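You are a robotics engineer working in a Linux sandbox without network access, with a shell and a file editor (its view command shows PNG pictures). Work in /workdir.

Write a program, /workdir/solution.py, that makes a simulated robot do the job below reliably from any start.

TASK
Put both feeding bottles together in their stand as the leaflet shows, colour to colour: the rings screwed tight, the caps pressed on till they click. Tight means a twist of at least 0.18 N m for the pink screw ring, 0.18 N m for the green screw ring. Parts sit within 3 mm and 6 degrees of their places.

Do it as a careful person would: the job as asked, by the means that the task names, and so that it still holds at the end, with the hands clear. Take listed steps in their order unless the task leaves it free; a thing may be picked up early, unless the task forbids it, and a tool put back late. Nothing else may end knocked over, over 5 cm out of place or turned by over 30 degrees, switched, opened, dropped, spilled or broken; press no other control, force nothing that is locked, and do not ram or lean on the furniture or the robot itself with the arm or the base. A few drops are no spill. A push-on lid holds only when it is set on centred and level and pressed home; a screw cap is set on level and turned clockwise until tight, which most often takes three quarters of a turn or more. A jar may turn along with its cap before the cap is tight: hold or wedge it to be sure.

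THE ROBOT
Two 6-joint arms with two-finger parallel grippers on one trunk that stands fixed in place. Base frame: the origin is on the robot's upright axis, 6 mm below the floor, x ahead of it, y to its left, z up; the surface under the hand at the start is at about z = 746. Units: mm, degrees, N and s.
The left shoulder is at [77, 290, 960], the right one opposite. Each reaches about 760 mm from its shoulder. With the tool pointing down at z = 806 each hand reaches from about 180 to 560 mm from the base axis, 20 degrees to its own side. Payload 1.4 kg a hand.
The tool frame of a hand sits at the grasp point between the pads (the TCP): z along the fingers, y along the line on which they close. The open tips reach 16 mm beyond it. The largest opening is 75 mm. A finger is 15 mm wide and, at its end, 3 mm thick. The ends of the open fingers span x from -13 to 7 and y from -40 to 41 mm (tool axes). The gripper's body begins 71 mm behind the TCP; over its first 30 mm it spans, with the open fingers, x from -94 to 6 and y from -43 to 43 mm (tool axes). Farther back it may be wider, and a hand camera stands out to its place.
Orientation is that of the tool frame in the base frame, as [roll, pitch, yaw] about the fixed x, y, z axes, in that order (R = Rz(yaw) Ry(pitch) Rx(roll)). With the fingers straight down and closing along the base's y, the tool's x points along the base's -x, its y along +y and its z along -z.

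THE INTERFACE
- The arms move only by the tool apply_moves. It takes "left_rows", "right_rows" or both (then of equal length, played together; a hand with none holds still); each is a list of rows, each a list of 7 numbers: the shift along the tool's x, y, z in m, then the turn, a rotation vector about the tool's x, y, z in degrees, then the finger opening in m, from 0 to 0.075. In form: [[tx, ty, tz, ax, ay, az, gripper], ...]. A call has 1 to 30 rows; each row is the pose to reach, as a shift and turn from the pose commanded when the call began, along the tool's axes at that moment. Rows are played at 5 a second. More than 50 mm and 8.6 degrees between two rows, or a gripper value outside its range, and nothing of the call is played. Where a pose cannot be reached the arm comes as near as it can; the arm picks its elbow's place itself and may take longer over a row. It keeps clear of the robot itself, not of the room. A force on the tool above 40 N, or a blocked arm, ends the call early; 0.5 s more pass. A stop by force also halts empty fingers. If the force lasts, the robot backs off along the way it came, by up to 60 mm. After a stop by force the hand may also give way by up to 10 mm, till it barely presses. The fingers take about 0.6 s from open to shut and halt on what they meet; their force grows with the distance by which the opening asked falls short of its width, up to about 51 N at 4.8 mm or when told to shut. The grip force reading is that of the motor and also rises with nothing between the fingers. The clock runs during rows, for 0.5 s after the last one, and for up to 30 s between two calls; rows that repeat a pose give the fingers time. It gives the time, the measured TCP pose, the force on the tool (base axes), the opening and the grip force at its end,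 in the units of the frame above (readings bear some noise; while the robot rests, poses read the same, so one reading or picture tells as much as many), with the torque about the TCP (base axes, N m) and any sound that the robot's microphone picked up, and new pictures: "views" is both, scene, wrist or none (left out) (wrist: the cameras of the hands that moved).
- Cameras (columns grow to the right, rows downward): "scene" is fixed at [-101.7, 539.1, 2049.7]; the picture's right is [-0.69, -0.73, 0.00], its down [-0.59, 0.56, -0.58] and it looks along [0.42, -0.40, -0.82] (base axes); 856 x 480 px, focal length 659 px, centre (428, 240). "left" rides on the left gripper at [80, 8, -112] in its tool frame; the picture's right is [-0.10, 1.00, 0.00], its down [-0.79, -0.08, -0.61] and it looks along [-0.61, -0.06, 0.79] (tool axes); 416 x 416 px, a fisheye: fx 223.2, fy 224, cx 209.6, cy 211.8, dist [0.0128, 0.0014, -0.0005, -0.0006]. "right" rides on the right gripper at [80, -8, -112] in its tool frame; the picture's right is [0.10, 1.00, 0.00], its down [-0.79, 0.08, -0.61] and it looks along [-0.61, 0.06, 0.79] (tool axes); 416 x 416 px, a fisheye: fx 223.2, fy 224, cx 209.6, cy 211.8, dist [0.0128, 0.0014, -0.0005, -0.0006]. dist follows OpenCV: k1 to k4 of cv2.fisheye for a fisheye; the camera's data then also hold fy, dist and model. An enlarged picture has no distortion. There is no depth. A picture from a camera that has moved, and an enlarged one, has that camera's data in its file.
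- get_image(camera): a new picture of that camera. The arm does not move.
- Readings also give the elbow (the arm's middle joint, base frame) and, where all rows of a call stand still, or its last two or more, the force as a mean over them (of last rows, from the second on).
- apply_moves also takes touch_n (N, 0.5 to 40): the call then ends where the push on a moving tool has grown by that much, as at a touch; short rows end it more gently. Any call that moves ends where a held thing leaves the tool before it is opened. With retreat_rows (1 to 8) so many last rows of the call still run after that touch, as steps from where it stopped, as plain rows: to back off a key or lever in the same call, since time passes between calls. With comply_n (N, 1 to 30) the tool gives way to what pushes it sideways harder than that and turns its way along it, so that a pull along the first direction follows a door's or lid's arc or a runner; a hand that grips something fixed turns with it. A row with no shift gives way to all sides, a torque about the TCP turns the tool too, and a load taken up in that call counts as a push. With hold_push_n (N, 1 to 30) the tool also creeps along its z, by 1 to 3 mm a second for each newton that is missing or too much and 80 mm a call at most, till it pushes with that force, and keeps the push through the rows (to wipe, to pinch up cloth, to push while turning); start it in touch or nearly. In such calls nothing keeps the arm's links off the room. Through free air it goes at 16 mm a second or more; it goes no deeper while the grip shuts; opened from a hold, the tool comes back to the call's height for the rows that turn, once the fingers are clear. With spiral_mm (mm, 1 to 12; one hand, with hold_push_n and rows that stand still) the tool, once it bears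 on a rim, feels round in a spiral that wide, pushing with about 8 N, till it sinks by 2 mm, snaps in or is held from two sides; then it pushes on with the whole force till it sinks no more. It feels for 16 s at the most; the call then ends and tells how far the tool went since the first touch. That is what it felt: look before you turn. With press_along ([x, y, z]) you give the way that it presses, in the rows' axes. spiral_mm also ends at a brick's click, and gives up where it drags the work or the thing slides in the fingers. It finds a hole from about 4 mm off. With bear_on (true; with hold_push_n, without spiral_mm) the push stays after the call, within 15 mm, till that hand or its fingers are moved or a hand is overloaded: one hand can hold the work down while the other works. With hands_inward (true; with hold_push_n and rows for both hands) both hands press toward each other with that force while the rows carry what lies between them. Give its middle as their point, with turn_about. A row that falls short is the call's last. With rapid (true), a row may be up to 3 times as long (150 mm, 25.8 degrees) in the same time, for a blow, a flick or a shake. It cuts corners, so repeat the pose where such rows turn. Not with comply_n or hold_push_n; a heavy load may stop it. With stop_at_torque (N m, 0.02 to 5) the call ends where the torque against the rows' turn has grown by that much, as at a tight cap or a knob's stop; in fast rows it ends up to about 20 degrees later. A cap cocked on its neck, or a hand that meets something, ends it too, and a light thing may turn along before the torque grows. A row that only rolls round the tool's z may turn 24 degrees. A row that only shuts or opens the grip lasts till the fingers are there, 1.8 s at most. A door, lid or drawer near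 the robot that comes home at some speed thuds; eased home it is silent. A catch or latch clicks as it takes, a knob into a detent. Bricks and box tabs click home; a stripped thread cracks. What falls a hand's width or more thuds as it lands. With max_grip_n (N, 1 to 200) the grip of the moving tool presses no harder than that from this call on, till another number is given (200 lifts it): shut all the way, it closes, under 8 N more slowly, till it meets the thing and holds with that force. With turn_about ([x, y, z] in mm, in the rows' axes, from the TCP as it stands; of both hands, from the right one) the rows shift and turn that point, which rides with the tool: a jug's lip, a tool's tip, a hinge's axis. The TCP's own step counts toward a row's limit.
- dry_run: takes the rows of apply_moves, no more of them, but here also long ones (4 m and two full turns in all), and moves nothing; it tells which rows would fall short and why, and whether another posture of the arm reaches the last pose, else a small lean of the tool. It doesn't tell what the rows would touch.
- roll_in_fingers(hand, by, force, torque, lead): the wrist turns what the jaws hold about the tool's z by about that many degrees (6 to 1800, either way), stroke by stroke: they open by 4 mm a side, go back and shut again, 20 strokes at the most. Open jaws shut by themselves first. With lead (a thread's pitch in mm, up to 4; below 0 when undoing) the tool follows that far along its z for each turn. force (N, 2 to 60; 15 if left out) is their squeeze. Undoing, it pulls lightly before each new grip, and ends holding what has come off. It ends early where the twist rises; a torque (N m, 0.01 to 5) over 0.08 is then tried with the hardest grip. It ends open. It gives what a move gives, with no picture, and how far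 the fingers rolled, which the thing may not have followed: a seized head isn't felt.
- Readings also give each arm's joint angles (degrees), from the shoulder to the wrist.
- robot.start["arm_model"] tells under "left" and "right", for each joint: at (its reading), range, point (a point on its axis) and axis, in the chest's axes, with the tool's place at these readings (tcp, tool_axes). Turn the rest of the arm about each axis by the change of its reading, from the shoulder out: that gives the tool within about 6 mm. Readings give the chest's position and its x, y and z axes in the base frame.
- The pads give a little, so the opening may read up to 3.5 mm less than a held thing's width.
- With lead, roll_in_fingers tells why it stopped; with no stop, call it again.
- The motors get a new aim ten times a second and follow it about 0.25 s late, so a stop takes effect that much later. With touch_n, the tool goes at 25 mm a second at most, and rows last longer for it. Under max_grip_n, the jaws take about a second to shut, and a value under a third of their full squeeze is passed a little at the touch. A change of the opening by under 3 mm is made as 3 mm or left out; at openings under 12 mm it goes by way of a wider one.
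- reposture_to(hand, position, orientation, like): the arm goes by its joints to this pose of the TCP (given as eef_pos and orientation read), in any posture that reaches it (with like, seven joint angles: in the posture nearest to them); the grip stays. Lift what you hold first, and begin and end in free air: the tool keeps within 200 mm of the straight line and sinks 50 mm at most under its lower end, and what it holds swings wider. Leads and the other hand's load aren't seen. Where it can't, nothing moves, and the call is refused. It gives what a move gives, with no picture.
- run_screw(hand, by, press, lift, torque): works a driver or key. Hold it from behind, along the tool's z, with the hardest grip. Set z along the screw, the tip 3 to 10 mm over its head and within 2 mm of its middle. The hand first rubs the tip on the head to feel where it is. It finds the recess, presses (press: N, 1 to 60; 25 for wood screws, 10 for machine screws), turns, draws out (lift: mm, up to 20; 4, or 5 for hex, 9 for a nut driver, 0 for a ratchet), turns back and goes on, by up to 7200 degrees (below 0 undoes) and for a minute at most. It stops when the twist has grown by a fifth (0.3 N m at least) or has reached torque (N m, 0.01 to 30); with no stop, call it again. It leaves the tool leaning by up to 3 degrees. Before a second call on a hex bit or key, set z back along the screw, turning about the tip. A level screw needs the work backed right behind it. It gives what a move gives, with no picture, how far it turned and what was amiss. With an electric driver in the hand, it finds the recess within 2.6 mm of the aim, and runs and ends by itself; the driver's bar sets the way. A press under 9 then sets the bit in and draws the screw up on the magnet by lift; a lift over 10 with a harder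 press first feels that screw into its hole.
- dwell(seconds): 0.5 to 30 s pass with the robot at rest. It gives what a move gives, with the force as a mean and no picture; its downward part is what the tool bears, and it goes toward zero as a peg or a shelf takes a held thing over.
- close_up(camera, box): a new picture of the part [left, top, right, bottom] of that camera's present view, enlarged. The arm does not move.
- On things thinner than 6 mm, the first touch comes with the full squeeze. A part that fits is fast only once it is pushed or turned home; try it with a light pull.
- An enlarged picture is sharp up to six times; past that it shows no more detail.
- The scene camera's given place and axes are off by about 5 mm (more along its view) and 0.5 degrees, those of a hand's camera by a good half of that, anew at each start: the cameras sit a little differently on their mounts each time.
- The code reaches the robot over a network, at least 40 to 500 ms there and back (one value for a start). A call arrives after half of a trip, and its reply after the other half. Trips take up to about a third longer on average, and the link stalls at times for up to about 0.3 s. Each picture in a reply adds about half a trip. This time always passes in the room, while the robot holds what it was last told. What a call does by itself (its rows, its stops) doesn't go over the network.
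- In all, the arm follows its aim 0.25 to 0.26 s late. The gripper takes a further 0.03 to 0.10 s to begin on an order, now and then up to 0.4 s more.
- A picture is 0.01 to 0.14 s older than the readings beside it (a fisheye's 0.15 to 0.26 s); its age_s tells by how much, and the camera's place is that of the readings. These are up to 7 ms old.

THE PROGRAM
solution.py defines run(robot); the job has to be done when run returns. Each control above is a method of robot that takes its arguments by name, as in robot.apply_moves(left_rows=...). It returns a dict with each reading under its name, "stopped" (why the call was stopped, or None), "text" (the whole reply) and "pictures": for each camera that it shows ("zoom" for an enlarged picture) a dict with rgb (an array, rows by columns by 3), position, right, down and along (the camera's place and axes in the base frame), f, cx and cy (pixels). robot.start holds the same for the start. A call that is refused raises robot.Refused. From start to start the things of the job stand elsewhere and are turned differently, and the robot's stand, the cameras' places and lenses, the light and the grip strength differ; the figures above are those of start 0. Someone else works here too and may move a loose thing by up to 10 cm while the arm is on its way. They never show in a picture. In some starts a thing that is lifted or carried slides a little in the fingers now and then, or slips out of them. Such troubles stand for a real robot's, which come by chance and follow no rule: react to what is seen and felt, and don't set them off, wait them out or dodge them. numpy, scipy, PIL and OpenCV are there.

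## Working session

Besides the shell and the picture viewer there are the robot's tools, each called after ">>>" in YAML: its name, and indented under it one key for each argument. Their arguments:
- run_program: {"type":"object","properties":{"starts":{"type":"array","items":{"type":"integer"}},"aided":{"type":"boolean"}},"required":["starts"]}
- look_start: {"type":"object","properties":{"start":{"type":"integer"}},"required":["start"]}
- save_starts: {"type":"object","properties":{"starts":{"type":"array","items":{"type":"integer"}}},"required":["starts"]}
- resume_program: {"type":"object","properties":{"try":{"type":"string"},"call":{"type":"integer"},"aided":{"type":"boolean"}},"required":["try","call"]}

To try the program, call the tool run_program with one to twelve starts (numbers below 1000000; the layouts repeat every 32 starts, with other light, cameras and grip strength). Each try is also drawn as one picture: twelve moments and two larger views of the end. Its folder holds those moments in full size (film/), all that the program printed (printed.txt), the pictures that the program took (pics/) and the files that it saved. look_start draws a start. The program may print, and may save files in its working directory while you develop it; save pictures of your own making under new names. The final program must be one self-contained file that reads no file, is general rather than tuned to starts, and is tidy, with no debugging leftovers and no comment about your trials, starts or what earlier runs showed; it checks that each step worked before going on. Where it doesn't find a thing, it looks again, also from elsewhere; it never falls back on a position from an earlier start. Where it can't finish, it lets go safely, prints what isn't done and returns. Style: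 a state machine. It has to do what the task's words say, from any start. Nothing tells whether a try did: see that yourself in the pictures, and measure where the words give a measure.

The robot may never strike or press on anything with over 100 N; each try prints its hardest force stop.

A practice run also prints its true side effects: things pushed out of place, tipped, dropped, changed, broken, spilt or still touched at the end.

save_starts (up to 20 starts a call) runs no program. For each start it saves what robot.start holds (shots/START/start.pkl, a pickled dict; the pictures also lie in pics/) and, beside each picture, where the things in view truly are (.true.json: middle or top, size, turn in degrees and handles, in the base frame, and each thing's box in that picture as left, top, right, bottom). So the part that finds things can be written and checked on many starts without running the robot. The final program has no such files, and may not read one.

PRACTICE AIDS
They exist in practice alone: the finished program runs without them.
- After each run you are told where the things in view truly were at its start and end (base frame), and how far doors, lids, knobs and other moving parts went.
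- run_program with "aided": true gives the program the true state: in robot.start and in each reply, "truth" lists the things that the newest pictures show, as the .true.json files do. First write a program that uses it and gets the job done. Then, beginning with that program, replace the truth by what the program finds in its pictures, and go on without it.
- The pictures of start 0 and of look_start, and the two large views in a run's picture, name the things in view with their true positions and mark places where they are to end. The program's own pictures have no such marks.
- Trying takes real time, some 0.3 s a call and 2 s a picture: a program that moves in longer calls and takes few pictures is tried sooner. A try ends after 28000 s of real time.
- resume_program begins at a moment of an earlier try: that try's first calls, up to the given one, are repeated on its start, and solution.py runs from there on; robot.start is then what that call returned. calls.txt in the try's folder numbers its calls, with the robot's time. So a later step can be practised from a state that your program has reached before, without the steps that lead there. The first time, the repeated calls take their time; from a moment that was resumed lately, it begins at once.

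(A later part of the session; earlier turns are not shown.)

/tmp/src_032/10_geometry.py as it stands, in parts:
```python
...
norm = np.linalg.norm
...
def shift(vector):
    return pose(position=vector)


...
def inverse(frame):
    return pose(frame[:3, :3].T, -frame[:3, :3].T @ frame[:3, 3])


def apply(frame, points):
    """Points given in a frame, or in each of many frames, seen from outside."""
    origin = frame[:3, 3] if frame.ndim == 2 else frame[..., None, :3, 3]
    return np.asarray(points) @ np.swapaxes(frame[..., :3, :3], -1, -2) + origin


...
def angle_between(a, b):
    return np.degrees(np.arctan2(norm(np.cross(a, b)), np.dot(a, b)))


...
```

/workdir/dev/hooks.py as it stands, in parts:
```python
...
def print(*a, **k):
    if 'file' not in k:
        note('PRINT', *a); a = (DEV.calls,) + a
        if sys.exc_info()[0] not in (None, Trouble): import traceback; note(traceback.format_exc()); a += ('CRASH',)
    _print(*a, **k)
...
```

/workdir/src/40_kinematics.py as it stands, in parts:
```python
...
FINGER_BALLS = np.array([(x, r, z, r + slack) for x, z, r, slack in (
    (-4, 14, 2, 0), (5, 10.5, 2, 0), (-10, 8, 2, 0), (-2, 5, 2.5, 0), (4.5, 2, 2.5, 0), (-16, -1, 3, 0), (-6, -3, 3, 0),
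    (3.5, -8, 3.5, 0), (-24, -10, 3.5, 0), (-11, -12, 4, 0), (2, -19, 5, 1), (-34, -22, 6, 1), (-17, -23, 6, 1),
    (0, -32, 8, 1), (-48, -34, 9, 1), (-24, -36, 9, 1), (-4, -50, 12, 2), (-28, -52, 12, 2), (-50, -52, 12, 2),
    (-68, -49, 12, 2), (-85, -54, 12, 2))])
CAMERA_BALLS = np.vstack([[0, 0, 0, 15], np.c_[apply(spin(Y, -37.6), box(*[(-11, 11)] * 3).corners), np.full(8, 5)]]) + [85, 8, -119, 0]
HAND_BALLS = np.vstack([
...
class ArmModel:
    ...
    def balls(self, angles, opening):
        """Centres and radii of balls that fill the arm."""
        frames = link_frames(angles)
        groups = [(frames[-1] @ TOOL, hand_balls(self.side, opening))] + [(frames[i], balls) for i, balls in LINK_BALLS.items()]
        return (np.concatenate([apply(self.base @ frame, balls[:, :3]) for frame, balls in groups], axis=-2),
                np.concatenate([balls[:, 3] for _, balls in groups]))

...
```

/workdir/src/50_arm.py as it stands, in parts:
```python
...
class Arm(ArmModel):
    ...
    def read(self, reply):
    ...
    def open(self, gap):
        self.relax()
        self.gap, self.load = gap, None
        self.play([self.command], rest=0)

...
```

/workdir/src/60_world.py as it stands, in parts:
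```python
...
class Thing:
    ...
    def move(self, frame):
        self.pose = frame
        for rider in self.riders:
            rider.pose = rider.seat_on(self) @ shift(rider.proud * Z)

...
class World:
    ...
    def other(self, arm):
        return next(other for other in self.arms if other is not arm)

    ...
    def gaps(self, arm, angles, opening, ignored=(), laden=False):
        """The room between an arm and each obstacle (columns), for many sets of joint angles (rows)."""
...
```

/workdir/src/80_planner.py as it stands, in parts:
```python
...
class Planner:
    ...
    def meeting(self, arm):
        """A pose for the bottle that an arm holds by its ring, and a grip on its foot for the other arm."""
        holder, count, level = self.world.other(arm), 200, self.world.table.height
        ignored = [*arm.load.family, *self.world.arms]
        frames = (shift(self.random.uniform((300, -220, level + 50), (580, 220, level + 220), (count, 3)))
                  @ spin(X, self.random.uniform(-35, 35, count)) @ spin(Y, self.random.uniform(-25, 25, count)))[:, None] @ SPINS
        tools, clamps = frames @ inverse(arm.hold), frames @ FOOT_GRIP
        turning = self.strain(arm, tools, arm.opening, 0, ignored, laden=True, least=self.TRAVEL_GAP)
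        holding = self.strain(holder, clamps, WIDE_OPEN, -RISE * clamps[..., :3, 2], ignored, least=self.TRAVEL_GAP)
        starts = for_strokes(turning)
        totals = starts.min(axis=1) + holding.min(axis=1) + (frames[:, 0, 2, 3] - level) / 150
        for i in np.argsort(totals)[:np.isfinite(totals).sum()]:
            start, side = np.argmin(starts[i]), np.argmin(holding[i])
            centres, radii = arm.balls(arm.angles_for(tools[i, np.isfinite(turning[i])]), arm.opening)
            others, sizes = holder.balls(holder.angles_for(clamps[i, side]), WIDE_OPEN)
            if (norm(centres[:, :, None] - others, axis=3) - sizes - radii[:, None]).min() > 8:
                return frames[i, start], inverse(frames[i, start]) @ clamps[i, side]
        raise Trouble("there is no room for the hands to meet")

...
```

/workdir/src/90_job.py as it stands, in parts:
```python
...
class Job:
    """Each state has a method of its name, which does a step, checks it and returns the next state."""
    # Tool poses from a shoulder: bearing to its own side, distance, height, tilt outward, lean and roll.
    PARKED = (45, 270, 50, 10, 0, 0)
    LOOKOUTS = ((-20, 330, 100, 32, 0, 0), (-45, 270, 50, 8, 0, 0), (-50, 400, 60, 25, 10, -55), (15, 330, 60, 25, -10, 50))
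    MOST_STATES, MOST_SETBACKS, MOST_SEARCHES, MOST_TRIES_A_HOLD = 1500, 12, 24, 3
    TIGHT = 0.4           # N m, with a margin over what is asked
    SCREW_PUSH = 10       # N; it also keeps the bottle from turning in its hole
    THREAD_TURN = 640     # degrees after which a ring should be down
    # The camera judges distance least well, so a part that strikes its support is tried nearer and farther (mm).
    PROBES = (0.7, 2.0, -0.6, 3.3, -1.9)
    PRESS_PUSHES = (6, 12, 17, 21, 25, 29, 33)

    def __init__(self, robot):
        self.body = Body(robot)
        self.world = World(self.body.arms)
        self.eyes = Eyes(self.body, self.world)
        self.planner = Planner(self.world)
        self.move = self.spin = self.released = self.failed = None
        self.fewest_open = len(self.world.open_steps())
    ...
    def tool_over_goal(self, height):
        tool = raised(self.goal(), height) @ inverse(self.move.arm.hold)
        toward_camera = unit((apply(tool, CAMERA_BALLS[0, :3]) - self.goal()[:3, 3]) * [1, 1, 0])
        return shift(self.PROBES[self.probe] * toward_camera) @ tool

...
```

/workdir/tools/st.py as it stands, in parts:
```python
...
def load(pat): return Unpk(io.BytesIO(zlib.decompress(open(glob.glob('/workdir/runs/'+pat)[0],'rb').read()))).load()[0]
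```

```bash
cd /workdir && export OMP_NUM_THREADS=1 OPENBLAS_NUM_THREADS=1 && python3 - <<'E'
import sys;sys.path.insert(0,'tools');from ed import *
sub(90,'''    # The camera judges distance least well, so a part that strikes its support is tried nearer and farther (mm).
    PROBES = (0.7, 2.0, -0.6, 3.3, -1.9)
''','''    # Where a part is tried while it strikes its support: toward the camera, which judges distance least well, and aside (mm).
    PROBES = ((0.7, 0), (2, 0), (-0.6, 0), (0.5, 1.4), (0.5, -1.4), (3.3, 0), (-1.9, 0))
''')
sub(90,'''        return shift(self.PROBES[self.probe] * toward_camera) @ tool''','''        return shift(np.dot(self.PROBES[self.probe], [toward_camera, np.cross(Z, toward_camera)])) @ tool''')
E
cat > /tmp/t.py <<'E'
import sys;sys.path.insert(0,'/workdir/tools');from st import *
def gap(j):
    a,b=j.move.arm,j.world.other(j.move.arm)
    c,r=a.balls(a.angles,a.opening);o,s=b.balls(b.angles,b.opening)
    D=cdist(c,o)-s-r[:,None];i,k=np.unravel_index(D.argmin(),D.shape)
    return round(D.min()),apply(inverse(a.tool),c[i]).round(),apply(inverse(b.tool),o[k]).round()
print(gap(load('052_start306/st/0428_RECOVER')),gap(load('044_start18/st/0394_RECOVER')))
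G=[gap(load(f[14:])) for f in glob.glob('/workdir/runs/052_*/st/*_TIGHTEN')]
print(sorted(g[0] for g in G));print(sorted(G,key=lambda g:g[0])[:3])
E
python3 /tmp/t.py; grep -h "would meet" runs/052_start306/log.txt runs/044_start18/log.txt | cut -c1-300
```

```text
(16, array([ 100.,   -3., -121.]), array([ -88.,  -15., -153.])) (16, array([ 100.,   19., -121.]), array([ -88.,  -13., -153.]))
[18, 18, 19, 19, 19, 20, 21, 21, 21, 21, 22, 22, 22, 22, 22, 23, 23, 23, 23, 24, 24, 25, 27, 29]
[(18, array([ -4., -26.,  14.]), array([-85.,  37., -54.])), (18, array([  5., -26.,  10.]), array([-85., -37., -54.])), (19, array([  5., -26.,  10.]), array([-85., -37., -54.]))]
428    !! apply_moves ['right hand out of reach, approached as far as the arm can: row 4 (row 4: the arm would meet the other arm; short by 7.0 mm and 0.0 degrees)']
394    !! apply_moves ['right hand out of reach, approached as far as the arm can: row 3 (row 3: the arm would meet the other arm; short by 5.0 mm and 0.0 degrees)']
```

```bash
cd /workdir && export OMP_NUM_THREADS=1 OPENBLAS_NUM_THREADS=1 && grep -n "def balls" -A12 src/40*.py; grep -n "def hand_balls" -A6 src/40*.py; grep -n "len(FINGER_BALLS)" src/*.py | cut -c1-160
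```

```text
147:    def balls(self, angles, opening):
148-        """Centres and radii of balls that fill the arm."""
149-        frames = link_frames(angles)
150-        groups = [(frames[-1] @ TOOL, hand_balls(self.side, opening))] + [(frames[i], balls) for i, balls in LINK_BALLS.items()]
151-        return (np.concatenate([apply(self.base @ frame, balls[:, :3]) for frame, balls in groups], axis=-2),
152-                np.concatenate([balls[:, 3] for _, balls in groups]))
153-
154-    @staticmethod
155-    def own_gap(centres, radii):
156-        """The room between the camera and the long links of its arm, given the arm's balls."""
157-        count = len(hand_balls(1, 0))
158-        camera, links = count - len(CAMERA_BALLS), slice(count, -len(LINK_BALLS[3]))
159-        return (norm(centres[:, links] - centres[:, [camera]], axis=2) - radii[links]).min(axis=1) - 35
78:def hand_balls(side, opening):
79-    finger = FINGER_BALLS + [0, opening / 2, 0, 0]
80-    return np.vstack([finger, finger * [1, -1, 1, 1], HAND_BALLS * [1, side, 1, 1]])
81-
82-
83-class ArmModel:
84-    """Where an arm and its camera truly are. Its errors are learnt from the pictures."""
src/70_eyes.py:79:        fingers = hand_balls(1, view.arm.opening)[:2 * len(FINGER_BALLS)]
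src/80_planner.py:99:            free = (gaps > np.where(np.arange(len(balls)) < 2 * len(FINGER_BALLS), -2.5, 4)).all(axis=1)
```

```bash
cd /workdir && export OMP_NUM_THREADS=1 OPENBLAS_NUM_THREADS=1 && python3 - <<'E'
import sys;sys.path.insert(0,'tools');from ed import *
sub(80,'''            if (norm(centres[:, :, None] - others, axis=3) - sizes - radii[:, None]).min() > 8:
''','''            gaps = (norm(centres[:, :, None] - others, axis=3) - sizes).min(axis=(0, 2)) - radii
            if gaps[:ON_FINGERS].min() > 8 and gaps[ON_FINGERS:].min() > 24:
''')
sub(80,'''            free = (gaps > np.where(np.arange(len(balls)) < 2 * len(FINGER_BALLS), -2.5, 4)).all(axis=1)
''','''            free = (gaps[:, :ON_FINGERS].min(axis=1) > -2.5) & (gaps[:, ON_FINGERS:].min(axis=1) > 4)
''')
sub(70,'[:2 * len(FINGER_BALLS)]','[:ON_FINGERS]')
sub(40,'''CAMERA_BALLS = np.vstack''','''ON_FINGERS = 2 * len(FINGER_BALLS)  # so many of the balls of a hand, which come first, are those of its fingers
CAMERA_BALLS = np.vstack''')
E
cat > /tmp/t.py <<'E'
import sys,time;sys.path.insert(0,'/workdir/tools');from st import *
out=[]
for f in sorted(glob.glob('/workdir/runs/052_*/st/*_CLAMP')+glob.glob('/workdir/runs/04[14]_*/st/*_CLAMP'))[int(sys.argv[1])::2]:
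    j=load(f[14:]);a=j.move.arm
    try: fr,g=j.planner.meeting(a);out.append(f'{angle_between(fr[:3,2],Z):.0f}')
    except Trouble: out.append('FAIL'+f[14:28])
print(*out)
E
python3 /tmp/t.py 0 & python3 /tmp/t.py 1; wait
```

```text
34 35 39 37 27 33 30 29 34 30 30 33 32 35 33 40 32 32 33 33 29 34 34 32 35 33 35 33 27 34 34 21 30 37 33
36 33 32 34 37 31 35 35 33 35 34 31 34 30 35 30 35 32 33 32 33 33 27 35 31 31 38 32 34 36 34 23 38 35 28 25
```

```bash
cd /workdir && export OMP_NUM_THREADS=1 OPENBLAS_NUM_THREADS=1 && cat > tools/tight.py <<'E'
import sys,re;sys.path.insert(0,'/workdir/tools');from st import *
for run in sys.argv[1:]:
  for f in sorted(glob.glob(f'/workdir/runs/{run}_*/st/*_TIGHTEN')):
    j=load(f[14:]);a=j.move.arm;h=j.world.other(a);fr=a.load.pose;n0=int(f.split('/')[-1][:4]);L=open(f.split('/st/')[0]+'/log.txt').read().split(f'\n{n0} TIGHTEN')[1].split('CARRY')[0]
    rows=[[np.array(x.split(),float) for x in re.findall(r'\[(.*?)\]',l)] for l in L.split('\n') if 'follow' in l]
    tw=lambda w,t:fr[:3,2]@(w[3:]/10+np.cross(t[:3,3]-fr[:3,3],w[:3])/1000)
    print(f[14:26],len(rows),'turner',' '.join(f'{tw(r[2],a.tool):.2f}' for r in rows[-9::2]),'| holder',' '.join(f'{-tw(r[3],h.tool):.2f}' for r in rows[:1]+rows[-9::2]),'| lag',' '.join(f'{r[0][3:]@fr[:3,2]:.1f}' for r in rows[-9::4]),f'F {norm(rows[-1][3][:3]):.0f}')
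E
python3 tools/tight.py 052
```

```text
052_start300 4 turner 0.53 -0.16 | holder 0.29 0.29 0.02 | lag 1.7 F 1
052_start300 3 turner 0.67 -0.01 | holder 0.60 0.60 0.02 | lag 1.3 F 2
052_start301 4 turner 0.48 -0.12 | holder 0.23 0.23 -0.03 | lag 1.8 F 0
052_start301 3 turner 0.75 0.00 | holder 0.66 0.66 -0.03 | lag 1.8 F 1
052_start302 3 turner 0.59 0.02 | holder 0.46 0.46 0.02 | lag 1.2 F 2
052_start302 9 turner 0.43 0.59 0.51 0.74 0.02 | holder 0.17 0.17 0.33 0.23 0.50 -0.01 | lag 1.8 2.5 -0.1 F 1
052_start303 3 turner 0.59 -0.03 | holder 0.46 0.46 -0.06 | lag 1.0 F 2
052_start303 4 turner 0.48 -0.20 | holder 0.25 0.25 -0.02 | lag 1.7 F 1
052_start304 4 turner 0.53 0.07 | holder 0.36 0.36 0.05 | lag 1.6 F 2
052_start304 5 turner 0.46 0.84 -0.00 | holder 0.15 0.15 0.42 -0.01 | lag 1.5 0.1 F 1
052_start305 5 turner 0.48 0.85 -0.04 | holder 0.19 0.19 0.53 -0.02 | lag 1.8 0.1 F 2
052_start305 4 turner 0.51 -0.13 | holder 0.28 0.28 -0.05 | lag 1.8 F 4
052_start306 5 turner 0.53 0.74 -0.02 | holder 0.30 0.30 0.47 0.02 | lag 1.5 -0.1 F 2
052_start306 3 turner 0.72 -0.01 | holder 0.57 0.57 -0.06 | lag 1.9 F 1
052_start307 4 turner 0.47 -0.12 | holder 0.22 0.22 0.03 | lag 1.7 F 2
052_start307 3 turner 0.64 -0.03 | holder 0.43 0.43 0.01 | lag 1.2 F 2
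052_start308 4 turner 0.42 -0.14 | holder 0.19 0.19 0.04 | lag 1.7 F 3
052_start308 3 turner 0.54 0.02 | holder 0.40 0.40 -0.03 | lag 1.5 F 2
052_start309 3 turner 0.73 -0.02 | holder 0.56 0.56 0.03 | lag 1.5 F 1
052_start309 4 turner 0.44 -0.11 | holder 0.17 0.17 -0.03 | lag 1.9 F 1
052_start310 3 turner 0.70 -0.01 | holder 0.55 0.55 0.01 | lag 1.7 F 2
052_start310 3 turner 0.80 0.02 | holder 0.56 0.56 -0.03 | lag 1.6 F 1
052_start311 3 turner 0.74 -0.03 | holder 0.61 0.61 -0.03 | lag 1.7 F 1
052_start311 3 turner 0.68 -0.05 | holder 0.49 0.49 -0.07 | lag 0.9 F 2
```

```bash
cd /workdir && cat dev/final.sh && wc -l src/* && bash dev/final.sh && wc solution.py && python3 -m pyflakes solution.py 2>&1 | head; awk 'length>120' solution.py | wc -l
```

```text
cd /workdir; cat src/*.py | grep -v '# DEBUG$' > solution.py; python3 -m py_compile solution.py; wc solution.py
   122 src/10_geometry.py
   220 src/20_shapes.py
   266 src/30_vision.py
   162 src/40_kinematics.py
   182 src/50_arm.py
    34 src/55_parts.py
   264 src/60_world.py
   305 src/70_eyes.py
   303 src/80_planner.py
   448 src/90_job.py
  2306 total
  2304  13483 116506 solution.py
  2304  13483 116506 solution.py
python3.13: No module named pyflakes
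69
```

```bash
cd /workdir && cat src/10_geometry.py src/20_shapes.py
```

```text
import itertools
from contextlib import suppress
from dataclasses import dataclass, field
from enum import Enum, auto
from functools import cached_property

import cv2
import numpy as np
from scipy.ndimage import distance_transform_edt, gaussian_filter1d
from scipy.sparse.csgraph import dijkstra
from scipy.spatial import ConvexHull
from scipy.spatial.distance import cdist
from scipy.spatial.transform import Rotation

# ---------------------------------------------------------------- geometry (mm, degrees)

X, Y, Z = np.eye(3)
norm = np.linalg.norm


def unit(v):
    return v / np.maximum(norm(v, axis=-1, keepdims=True), 1e-9)


def turn(vector):
    """Rotation matrix of a rotation vector."""
    return cv2.Rodrigues(np.radians(np.asarray(vector, float)))[0]


def turn_of(matrix):
    """Rotation vector of a rotation matrix or pose."""
    return Rotation.from_matrix(matrix[:3, :3]).as_rotvec(degrees=True)


def pose(rotation=np.eye(3), position=(0, 0, 0)):
    """A pose as a 4 by 4 matrix, or many of them."""
    result = np.zeros(np.broadcast_shapes(np.shape(rotation)[:-2], np.shape(position)[:-1]) + (4, 4))
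    result[..., :3, :3], result[..., :3, 3], result[..., 3, 3] = rotation, position, 1
    return result


def spin(axis, angles):
    """The pose turned about an axis by an angle, or by each of many angles."""
    radians, cross = np.radians(angles)[..., None, None], np.cross(np.eye(3), axis)
    return pose(np.eye(3) + np.sin(radians) * cross + (1 - np.cos(radians)) * (cross @ cross))


def shift(vector):
    return pose(position=vector)


def raised(frame, height):
    return shift(height * Z) @ frame


def inverse(frame):
    return pose(frame[:3, :3].T, -frame[:3, :3].T @ frame[:3, 3])


def apply(frame, points):
    """Points given in a frame, or in each of many frames, seen from outside."""
    origin = frame[:3, 3] if frame.ndim == 2 else frame[..., None, :3, 3]
    return np.asarray(points) @ np.swapaxes(frame[..., :3, :3], -1, -2) + origin


def about(point, vector):
    """The motion that turns by a rotation vector about a point."""
    rotation = turn(vector)
    return pose(rotation, point - rotation @ point)


def nudged(frame, step):
    """A pose shifted by step[:3] and turned about its origin by step[3:], in the outer axes."""
    return pose(turn(step[3:6]) @ frame[:3, :3], frame[:3, 3] + step[:3])


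def step_between(start, end):
    """The step that nudges one pose into another."""
    return np.r_[end[:3, 3] - start[:3, 3], turn_of(end[:3, :3] @ start[:3, :3].T)]


def alike(a, b, distance, angle):
    """Whether two poses differ by less than that."""
    step = step_between(a, b)
    return norm(step[:3]) < distance and norm(step[3:]) < angle


def lever(offset):
    """Changes a step about one point into the same step about a point at that offset."""
    result = np.eye(6)
    result[:3, 3:] = np.radians(np.cross(np.eye(3), offset).T)
    return result


def doubt_of(*deviations):
    """The covariance of independent errors."""
    return np.diag(np.square(np.hstack(deviations), dtype=float))


def surprise_of(miss, weight, doubt):
    """The square of a measured miss, in standard deviations of both the measurement and what was expected."""
    return miss @ np.linalg.solve(np.eye(6) + weight @ doubt, weight) @ miss


def angle_between(a, b):
    return np.degrees(np.arctan2(norm(np.cross(a, b)), np.dot(a, b)))


def swing(a, b):
    """The shortest rotation vector that takes direction a to direction b."""
    return unit(np.cross(a, b)) * angle_between(a, b)


def heading(vector):
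    return np.degrees(np.arctan2(vector[..., 1], vector[..., 0]))


def circle(radius, height, count=24):
    a = np.linspace(0, 2 * np.pi, count, endpoint=False)
    return np.c_[radius * np.cos(a), radius * np.sin(a), np.full(count, float(height))]


# ---------------------------------------------------------------- shapes of the parts

PAINT, GLASS, HOLLOW = "paint", "glass", "hollow"


@dataclass
class Outline:
    """Points on the edges of a shape, the edges' directions, and the ways out of the shape."""
    points: np.ndarray
    tangents: np.ndarray
    outward: np.ndarray
    colours: np.ndarray

    def part(self, keep):
        return Outline(self.points[keep], self.tangents[keep], self.outward[keep], self.colours[keep])

    @staticmethod
    def joined(pieces):
        points, tangents, outward, colours = zip(*pieces)
        names = np.repeat(colours, [len(p) for p in points])
        return Outline(np.vstack(points), np.vstack(tangents), np.vstack(outward), names)


class Lathe:
    """A solid of revolution, given as corners (radius, height, kind of the face that follows)."""
    CELL, BORDER = 0.25, 20

    def __init__(self, *corners, rests):
        self.profile = np.array([c[:2] for c in corners], float)
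        self.faces = [c[2] if len(c) > 2 else PAINT for c in corners[:-1]]
        self.rests = rests
        self.radius, self.height = self.profile.max(axis=0)
        self.middle = np.array([0, 0, self.height / 2])
        self.size = np.hypot(self.radius, self.height / 2)
        rims = np.array([circle(r, z, 16) for r, z in self.profile])
        self.corners = rims.reshape(-1, 3)
        self.pieces = np.concatenate([rims[:-1], rims[1:]], axis=1)
        self.painted = self.pieces[np.array(self.faces) == PAINT]
        cells = np.int32(np.round((self.profile + [0, self.BORDER]) / self.CELL))
        section = cv2.fillPoly(np.zeros(cells.max(axis=0)[::-1] + int(self.BORDER / self.CELL), np.uint8), [cells], 1)
        self.distances = np.float32(self.CELL * (distance_transform_edt(1 - section) - distance_transform_edt(section)))

    def distance(self, points):
        """How far points lie outside the solid; below zero inside it."""
        spots = np.stack([points[..., 2] + self.BORDER, np.hypot(points[..., 0], points[..., 1])]) / self.CELL + 0.5
        row, column = (np.clip(spot, 0, count - 1) for spot, count in zip(spots, self.distances.shape))
        near = self.distances[row.astype(int), column.astype(int)]
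        return np.copysign(np.hypot(near, self.CELL * np.hypot(spots[0] - row, spots[1] - column)), near)

    def radius_at(self, height):
        inside = self.distances[int(round((height + self.BORDER) / self.CELL))] < 0
        return self.CELL * np.flatnonzero(inside).max()

    @cached_property
    def skin(self):
        """Points spread over the surface."""
        heights = np.linspace(0.5, self.height - 0.5, int(self.height / 11) + 2)
        return np.vstack([circle(self.radius_at(z), z, int(self.radius_at(z) / 4) + 2) for z in heights])

    def outline(self, eye, colour, spacing):
        """The edges that show from the point eye."""
        radii, heights = self.profile.T
        ways = unit(np.diff(self.profile, axis=0))
        normals = np.c_[ways[:, 1], -ways[:, 0]]
        distance, bearing = np.hypot(eye[0], eye[1]), np.arctan2(eye[1], eye[0])
        pieces = []

        def spun(vector, angles):
            vector = np.broadcast_to(vector, (len(angles), 2))
            return np.stack([vector[:, 0] * np.cos(angles), vector[:, 0] * np.sin(angles), vector[:, 1]], axis=1)

        def faces_eye(i, angles):
            return normals[i, 0] * (distance * np.cos(angles - bearing) - radii[i]) + normals[i, 1] * (eye[2] - heights[i]) > 0

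        def gleams(i):
            return normals[i, 1] > 0.95 and 0 < eye[2] - heights[i] < 0.4 * distance

        for i in range(1, len(radii) - 1):
            before, after = self.faces[i - 1], self.faces[i]
            angles = np.arange(0, 2 * np.pi, min(spacing / radii[i], 0.5))
            first, second = faces_eye(i - 1, angles), faces_eye(i, angles)
            if before == after == HOLLOW or ways[i] @ normals[i - 1] > 0.01:
                continue
            if after == HOLLOW:
                shown, outward, name = first, ways[i - 1], "any"
            elif before == HOLLOW:
                shown, outward, name = second, -ways[i], "any"
            elif before != after:
                shown, outward, name = first & second, ways[i - 1] if before == PAINT else -ways[i], colour
            else:
                shown, outward = first != second, normals[i - 1] + normals[i]
                name = colour if after == PAINT and not gleams(i) else "any"
            angles = angles[shown]
            pieces.append((spun(self.profile[i], angles), spun([1, 0], angles + np.pi / 2), spun(outward, angles), name))
        for i in np.flatnonzero(normals[:, 0] > 0.01):
            cosine = (radii[i] - normals[i, 1] * (eye[2] - heights[i]) / normals[i, 0]) / max(distance, 1e-6)
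            for angle in bearing + np.arccos(cosine) * np.array([1, -1]) if abs(cosine) < 1 else ():
                start, end = spun(self.profile[i:i + 2], [angle, angle])
                count = int(norm(np.cross(end - start, unit(eye - start))) / spacing)
                along, angles = start + np.outer((np.arange(count) + 0.5) / count, end - start), np.full(count, angle)
                pieces.append((along, spun(ways[i], angles), spun(normals[i], angles), colour if self.faces[i] == PAINT else "any"))
        edges = Outline.joined(pieces)
        steps = np.arange(1.5, max(self.height, 50), 2.0)[:, None] * unit(eye - edges.points)[:, None]
        covered = self.distance(edges.points[:, None] + steps).min(axis=1) < -0.4
        if GLASS not in self.faces:
            covered |= (self.distance(edges.points[:, None] - steps).min(axis=1) < -0.4) & (edges.colours != "any")
        return edges.part(~covered)


class Squashed:
    """A soft shape that the fingers have narrowed along its y axis."""

    def __init__(self, shape, share):
        self.shape, self.factors = shape, np.array([1, share, 1])
        self.middle, self.size = shape.middle, shape.size

    def outline(self, eye, colour, spacing):
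        edges = self.shape.outline(eye / self.factors, colour, spacing)
        return Outline(edges.points * self.factors, edges.tangents * self.factors, edges.outward, edges.colours)


class Convex:
    """The convex solid round some corners."""
    rests = (0,)

    def __init__(self, corners):
        self.corners = np.array(corners, float)
        self.hull = ConvexHull(self.corners)
        self.planes = np.unique(np.round(self.hull.equations, 4), axis=0)
        self.middle = (self.corners.min(axis=0) + self.corners.max(axis=0)) / 2
        self.size = norm(self.corners - self.middle, axis=1).max()
        self.pieces = self.painted = self.corners[None]

    def distance(self, points):
        return (points @ self.planes[:, :3].T + self.planes[:, 3]).max(axis=-1)

    def border(self, eye):
        """The ends of the edges that bound the solid as seen from the point eye."""
        facing = self.hull.equations @ np.r_[eye, 1] > 0
        return [self.corners[np.delete(self.hull.simplices[i], k)]
                for i in np.flatnonzero(facing) for k in range(3) if not facing[self.hull.neighbors[i, k]]]

    def outline(self, eye, colour, spacing):
        border, pieces = self.border(eye), []
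        for start, end in border:
            count = int(norm(end - start) / spacing) + 1
            points = start + np.outer((np.arange(count) + 0.5) / count, end - start)
            pieces.append((points, np.tile(unit(end - start), (count, 1)), unit(points - np.mean(border, axis=(0, 1))), colour))
        return Outline.joined(pieces)


class LeafletShape(Convex):
    """A board that leans back along its x axis. Only its lower part shows against the table."""
    HALF_WIDTH, DEPTH, TOP = 210, 193, np.array([142, 0, 265])

    def __init__(self):
        super().__init__([point + side * self.HALF_WIDTH * Y for point in (0 * X, self.DEPTH * X, self.TOP) for side in (1, -1)])

    def border(self, eye):
        left, right = self.HALF_WIDTH * Y, -self.HALF_WIDTH * Y
        return [(left, right), (left, left + 0.4 * self.TOP), (right, right + 0.4 * self.TOP)]


class StandShape(Convex):
    """The wooden stand: its x axis runs from the pink hole to the green one."""
    HOLES = {"pink": -52 * X, "green": 52 * X}
    MARK_RADII = (29.5, 37.0)
    RADIUS, HEIGHT = 47.0, 36.0

    def __init__(self):
        super().__init__(np.vstack([circle(self.RADIUS, z, 16) + hole for hole in self.HOLES.values() for z in (0, self.HEIGHT)]))

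    def outline(self, eye, colour, spacing):
        pieces = []
        for (name, hole), (radius, way) in itertools.product(self.HOLES.items(), zip(self.MARK_RADII, (-1, 1))):
            radial = circle(1, 0, max(12, int(6.3 * radius / spacing)))
            pieces.append((hole + radius * radial + self.HEIGHT * Z, np.cross(Z, radial), way * radial, name))
        return Outline.joined(pieces)


def box(*spans):
    return Convex(list(itertools.product(*spans)))


# The rests are the tilts of a part's axis at which it can stand or lie on the table.
SHAPES = {
    "stand": StandShape(),
    "leaflet": LeafletShape(),
    "block": box((-60, 60), (-28, 28), (0, 36)),
    "bottle": Lathe((0, 0, GLASS), (23.5, 0, GLASS), (26, 2.5, GLASS), (26.15, 60, PAINT), (26.15, 92, GLASS),
                    (26, 98, GLASS), (23.7, 104, GLASS), (17.5, 111, GLASS), (18, 114, GLASS), (18, 126, GLASS),
                    (15.8, 126, HOLLOW), (15.8, 110, HOLLOW), (0, 110), rests=(0, 90, 180)),
    "tube": Lathe((0, 0), (3.8, 0), (5, 2), (5, 80), (14.6, 92), (15, 98), (18, 98), (18, 104), (9.5, 104),
                  (9.2, 108.7), (7.5, 112), (5.3, 112, HOLLOW), (5.3, 106, HOLLOW), (0, 106), rests=(82.3,)),
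    "tube's head": Lathe((0, 98), (18, 98), (18, 104), (9.5, 104), (9.2, 108.7), (7.5, 112),
                         (5.3, 112, HOLLOW), (5.3, 106, HOLLOW), (0, 106), rests=()),
    "teat": Lathe((0, 0), (18, 0), (18, 2.6), (13.7, 2.6), (13.2, 13.5), (12.6, 15.5), (10.5, 20.9), (5.9, 26.7),
                  (5.5, 30.6), (6, 34.9), (4.5, 38.8), (0, 40), rests=(0, 110.4)),
    "ring": Lathe((19, 20.5, HOLLOW), (19, 0), (24.4, 0), (24.4, 16.2), (22, 16.2), (22, 21.8), (20.8, 23.5),
                  (14, 23.5, HOLLOW), (14, 20.5, HOLLOW), (19, 20.5), rests=(0, 90, 180)),
    "cap": Lathe((0, 0), (25, 0), (25, 28.4), (22.6, 40.3), (17.2, 48.9), (0, 50), rests=(0, 90, 101.4, 180)),
}


def bearing_of(frame, tilt):
    """Which way a shape points that rests at that tilt."""
    return heading(frame[:3, 2 if tilt % 180 else 0])


def end_for_end(shape, frame):
    """The pose of a shape that is turned over, with its colour in the same place."""
    return frame @ about(shape.painted.mean(axis=(0, 1)), 180 * X)


def resting(shape, tilt, bearing):
    """The pose of a shape that rests on the plane z = 0 with its middle over the origin."""
    frame = spin(Z, bearing) @ spin(Y, tilt)
    return shift(-np.r_[apply(frame, shape.middle)[:2], apply(frame, shape.corners)[:, 2].min()]) @ frame
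```

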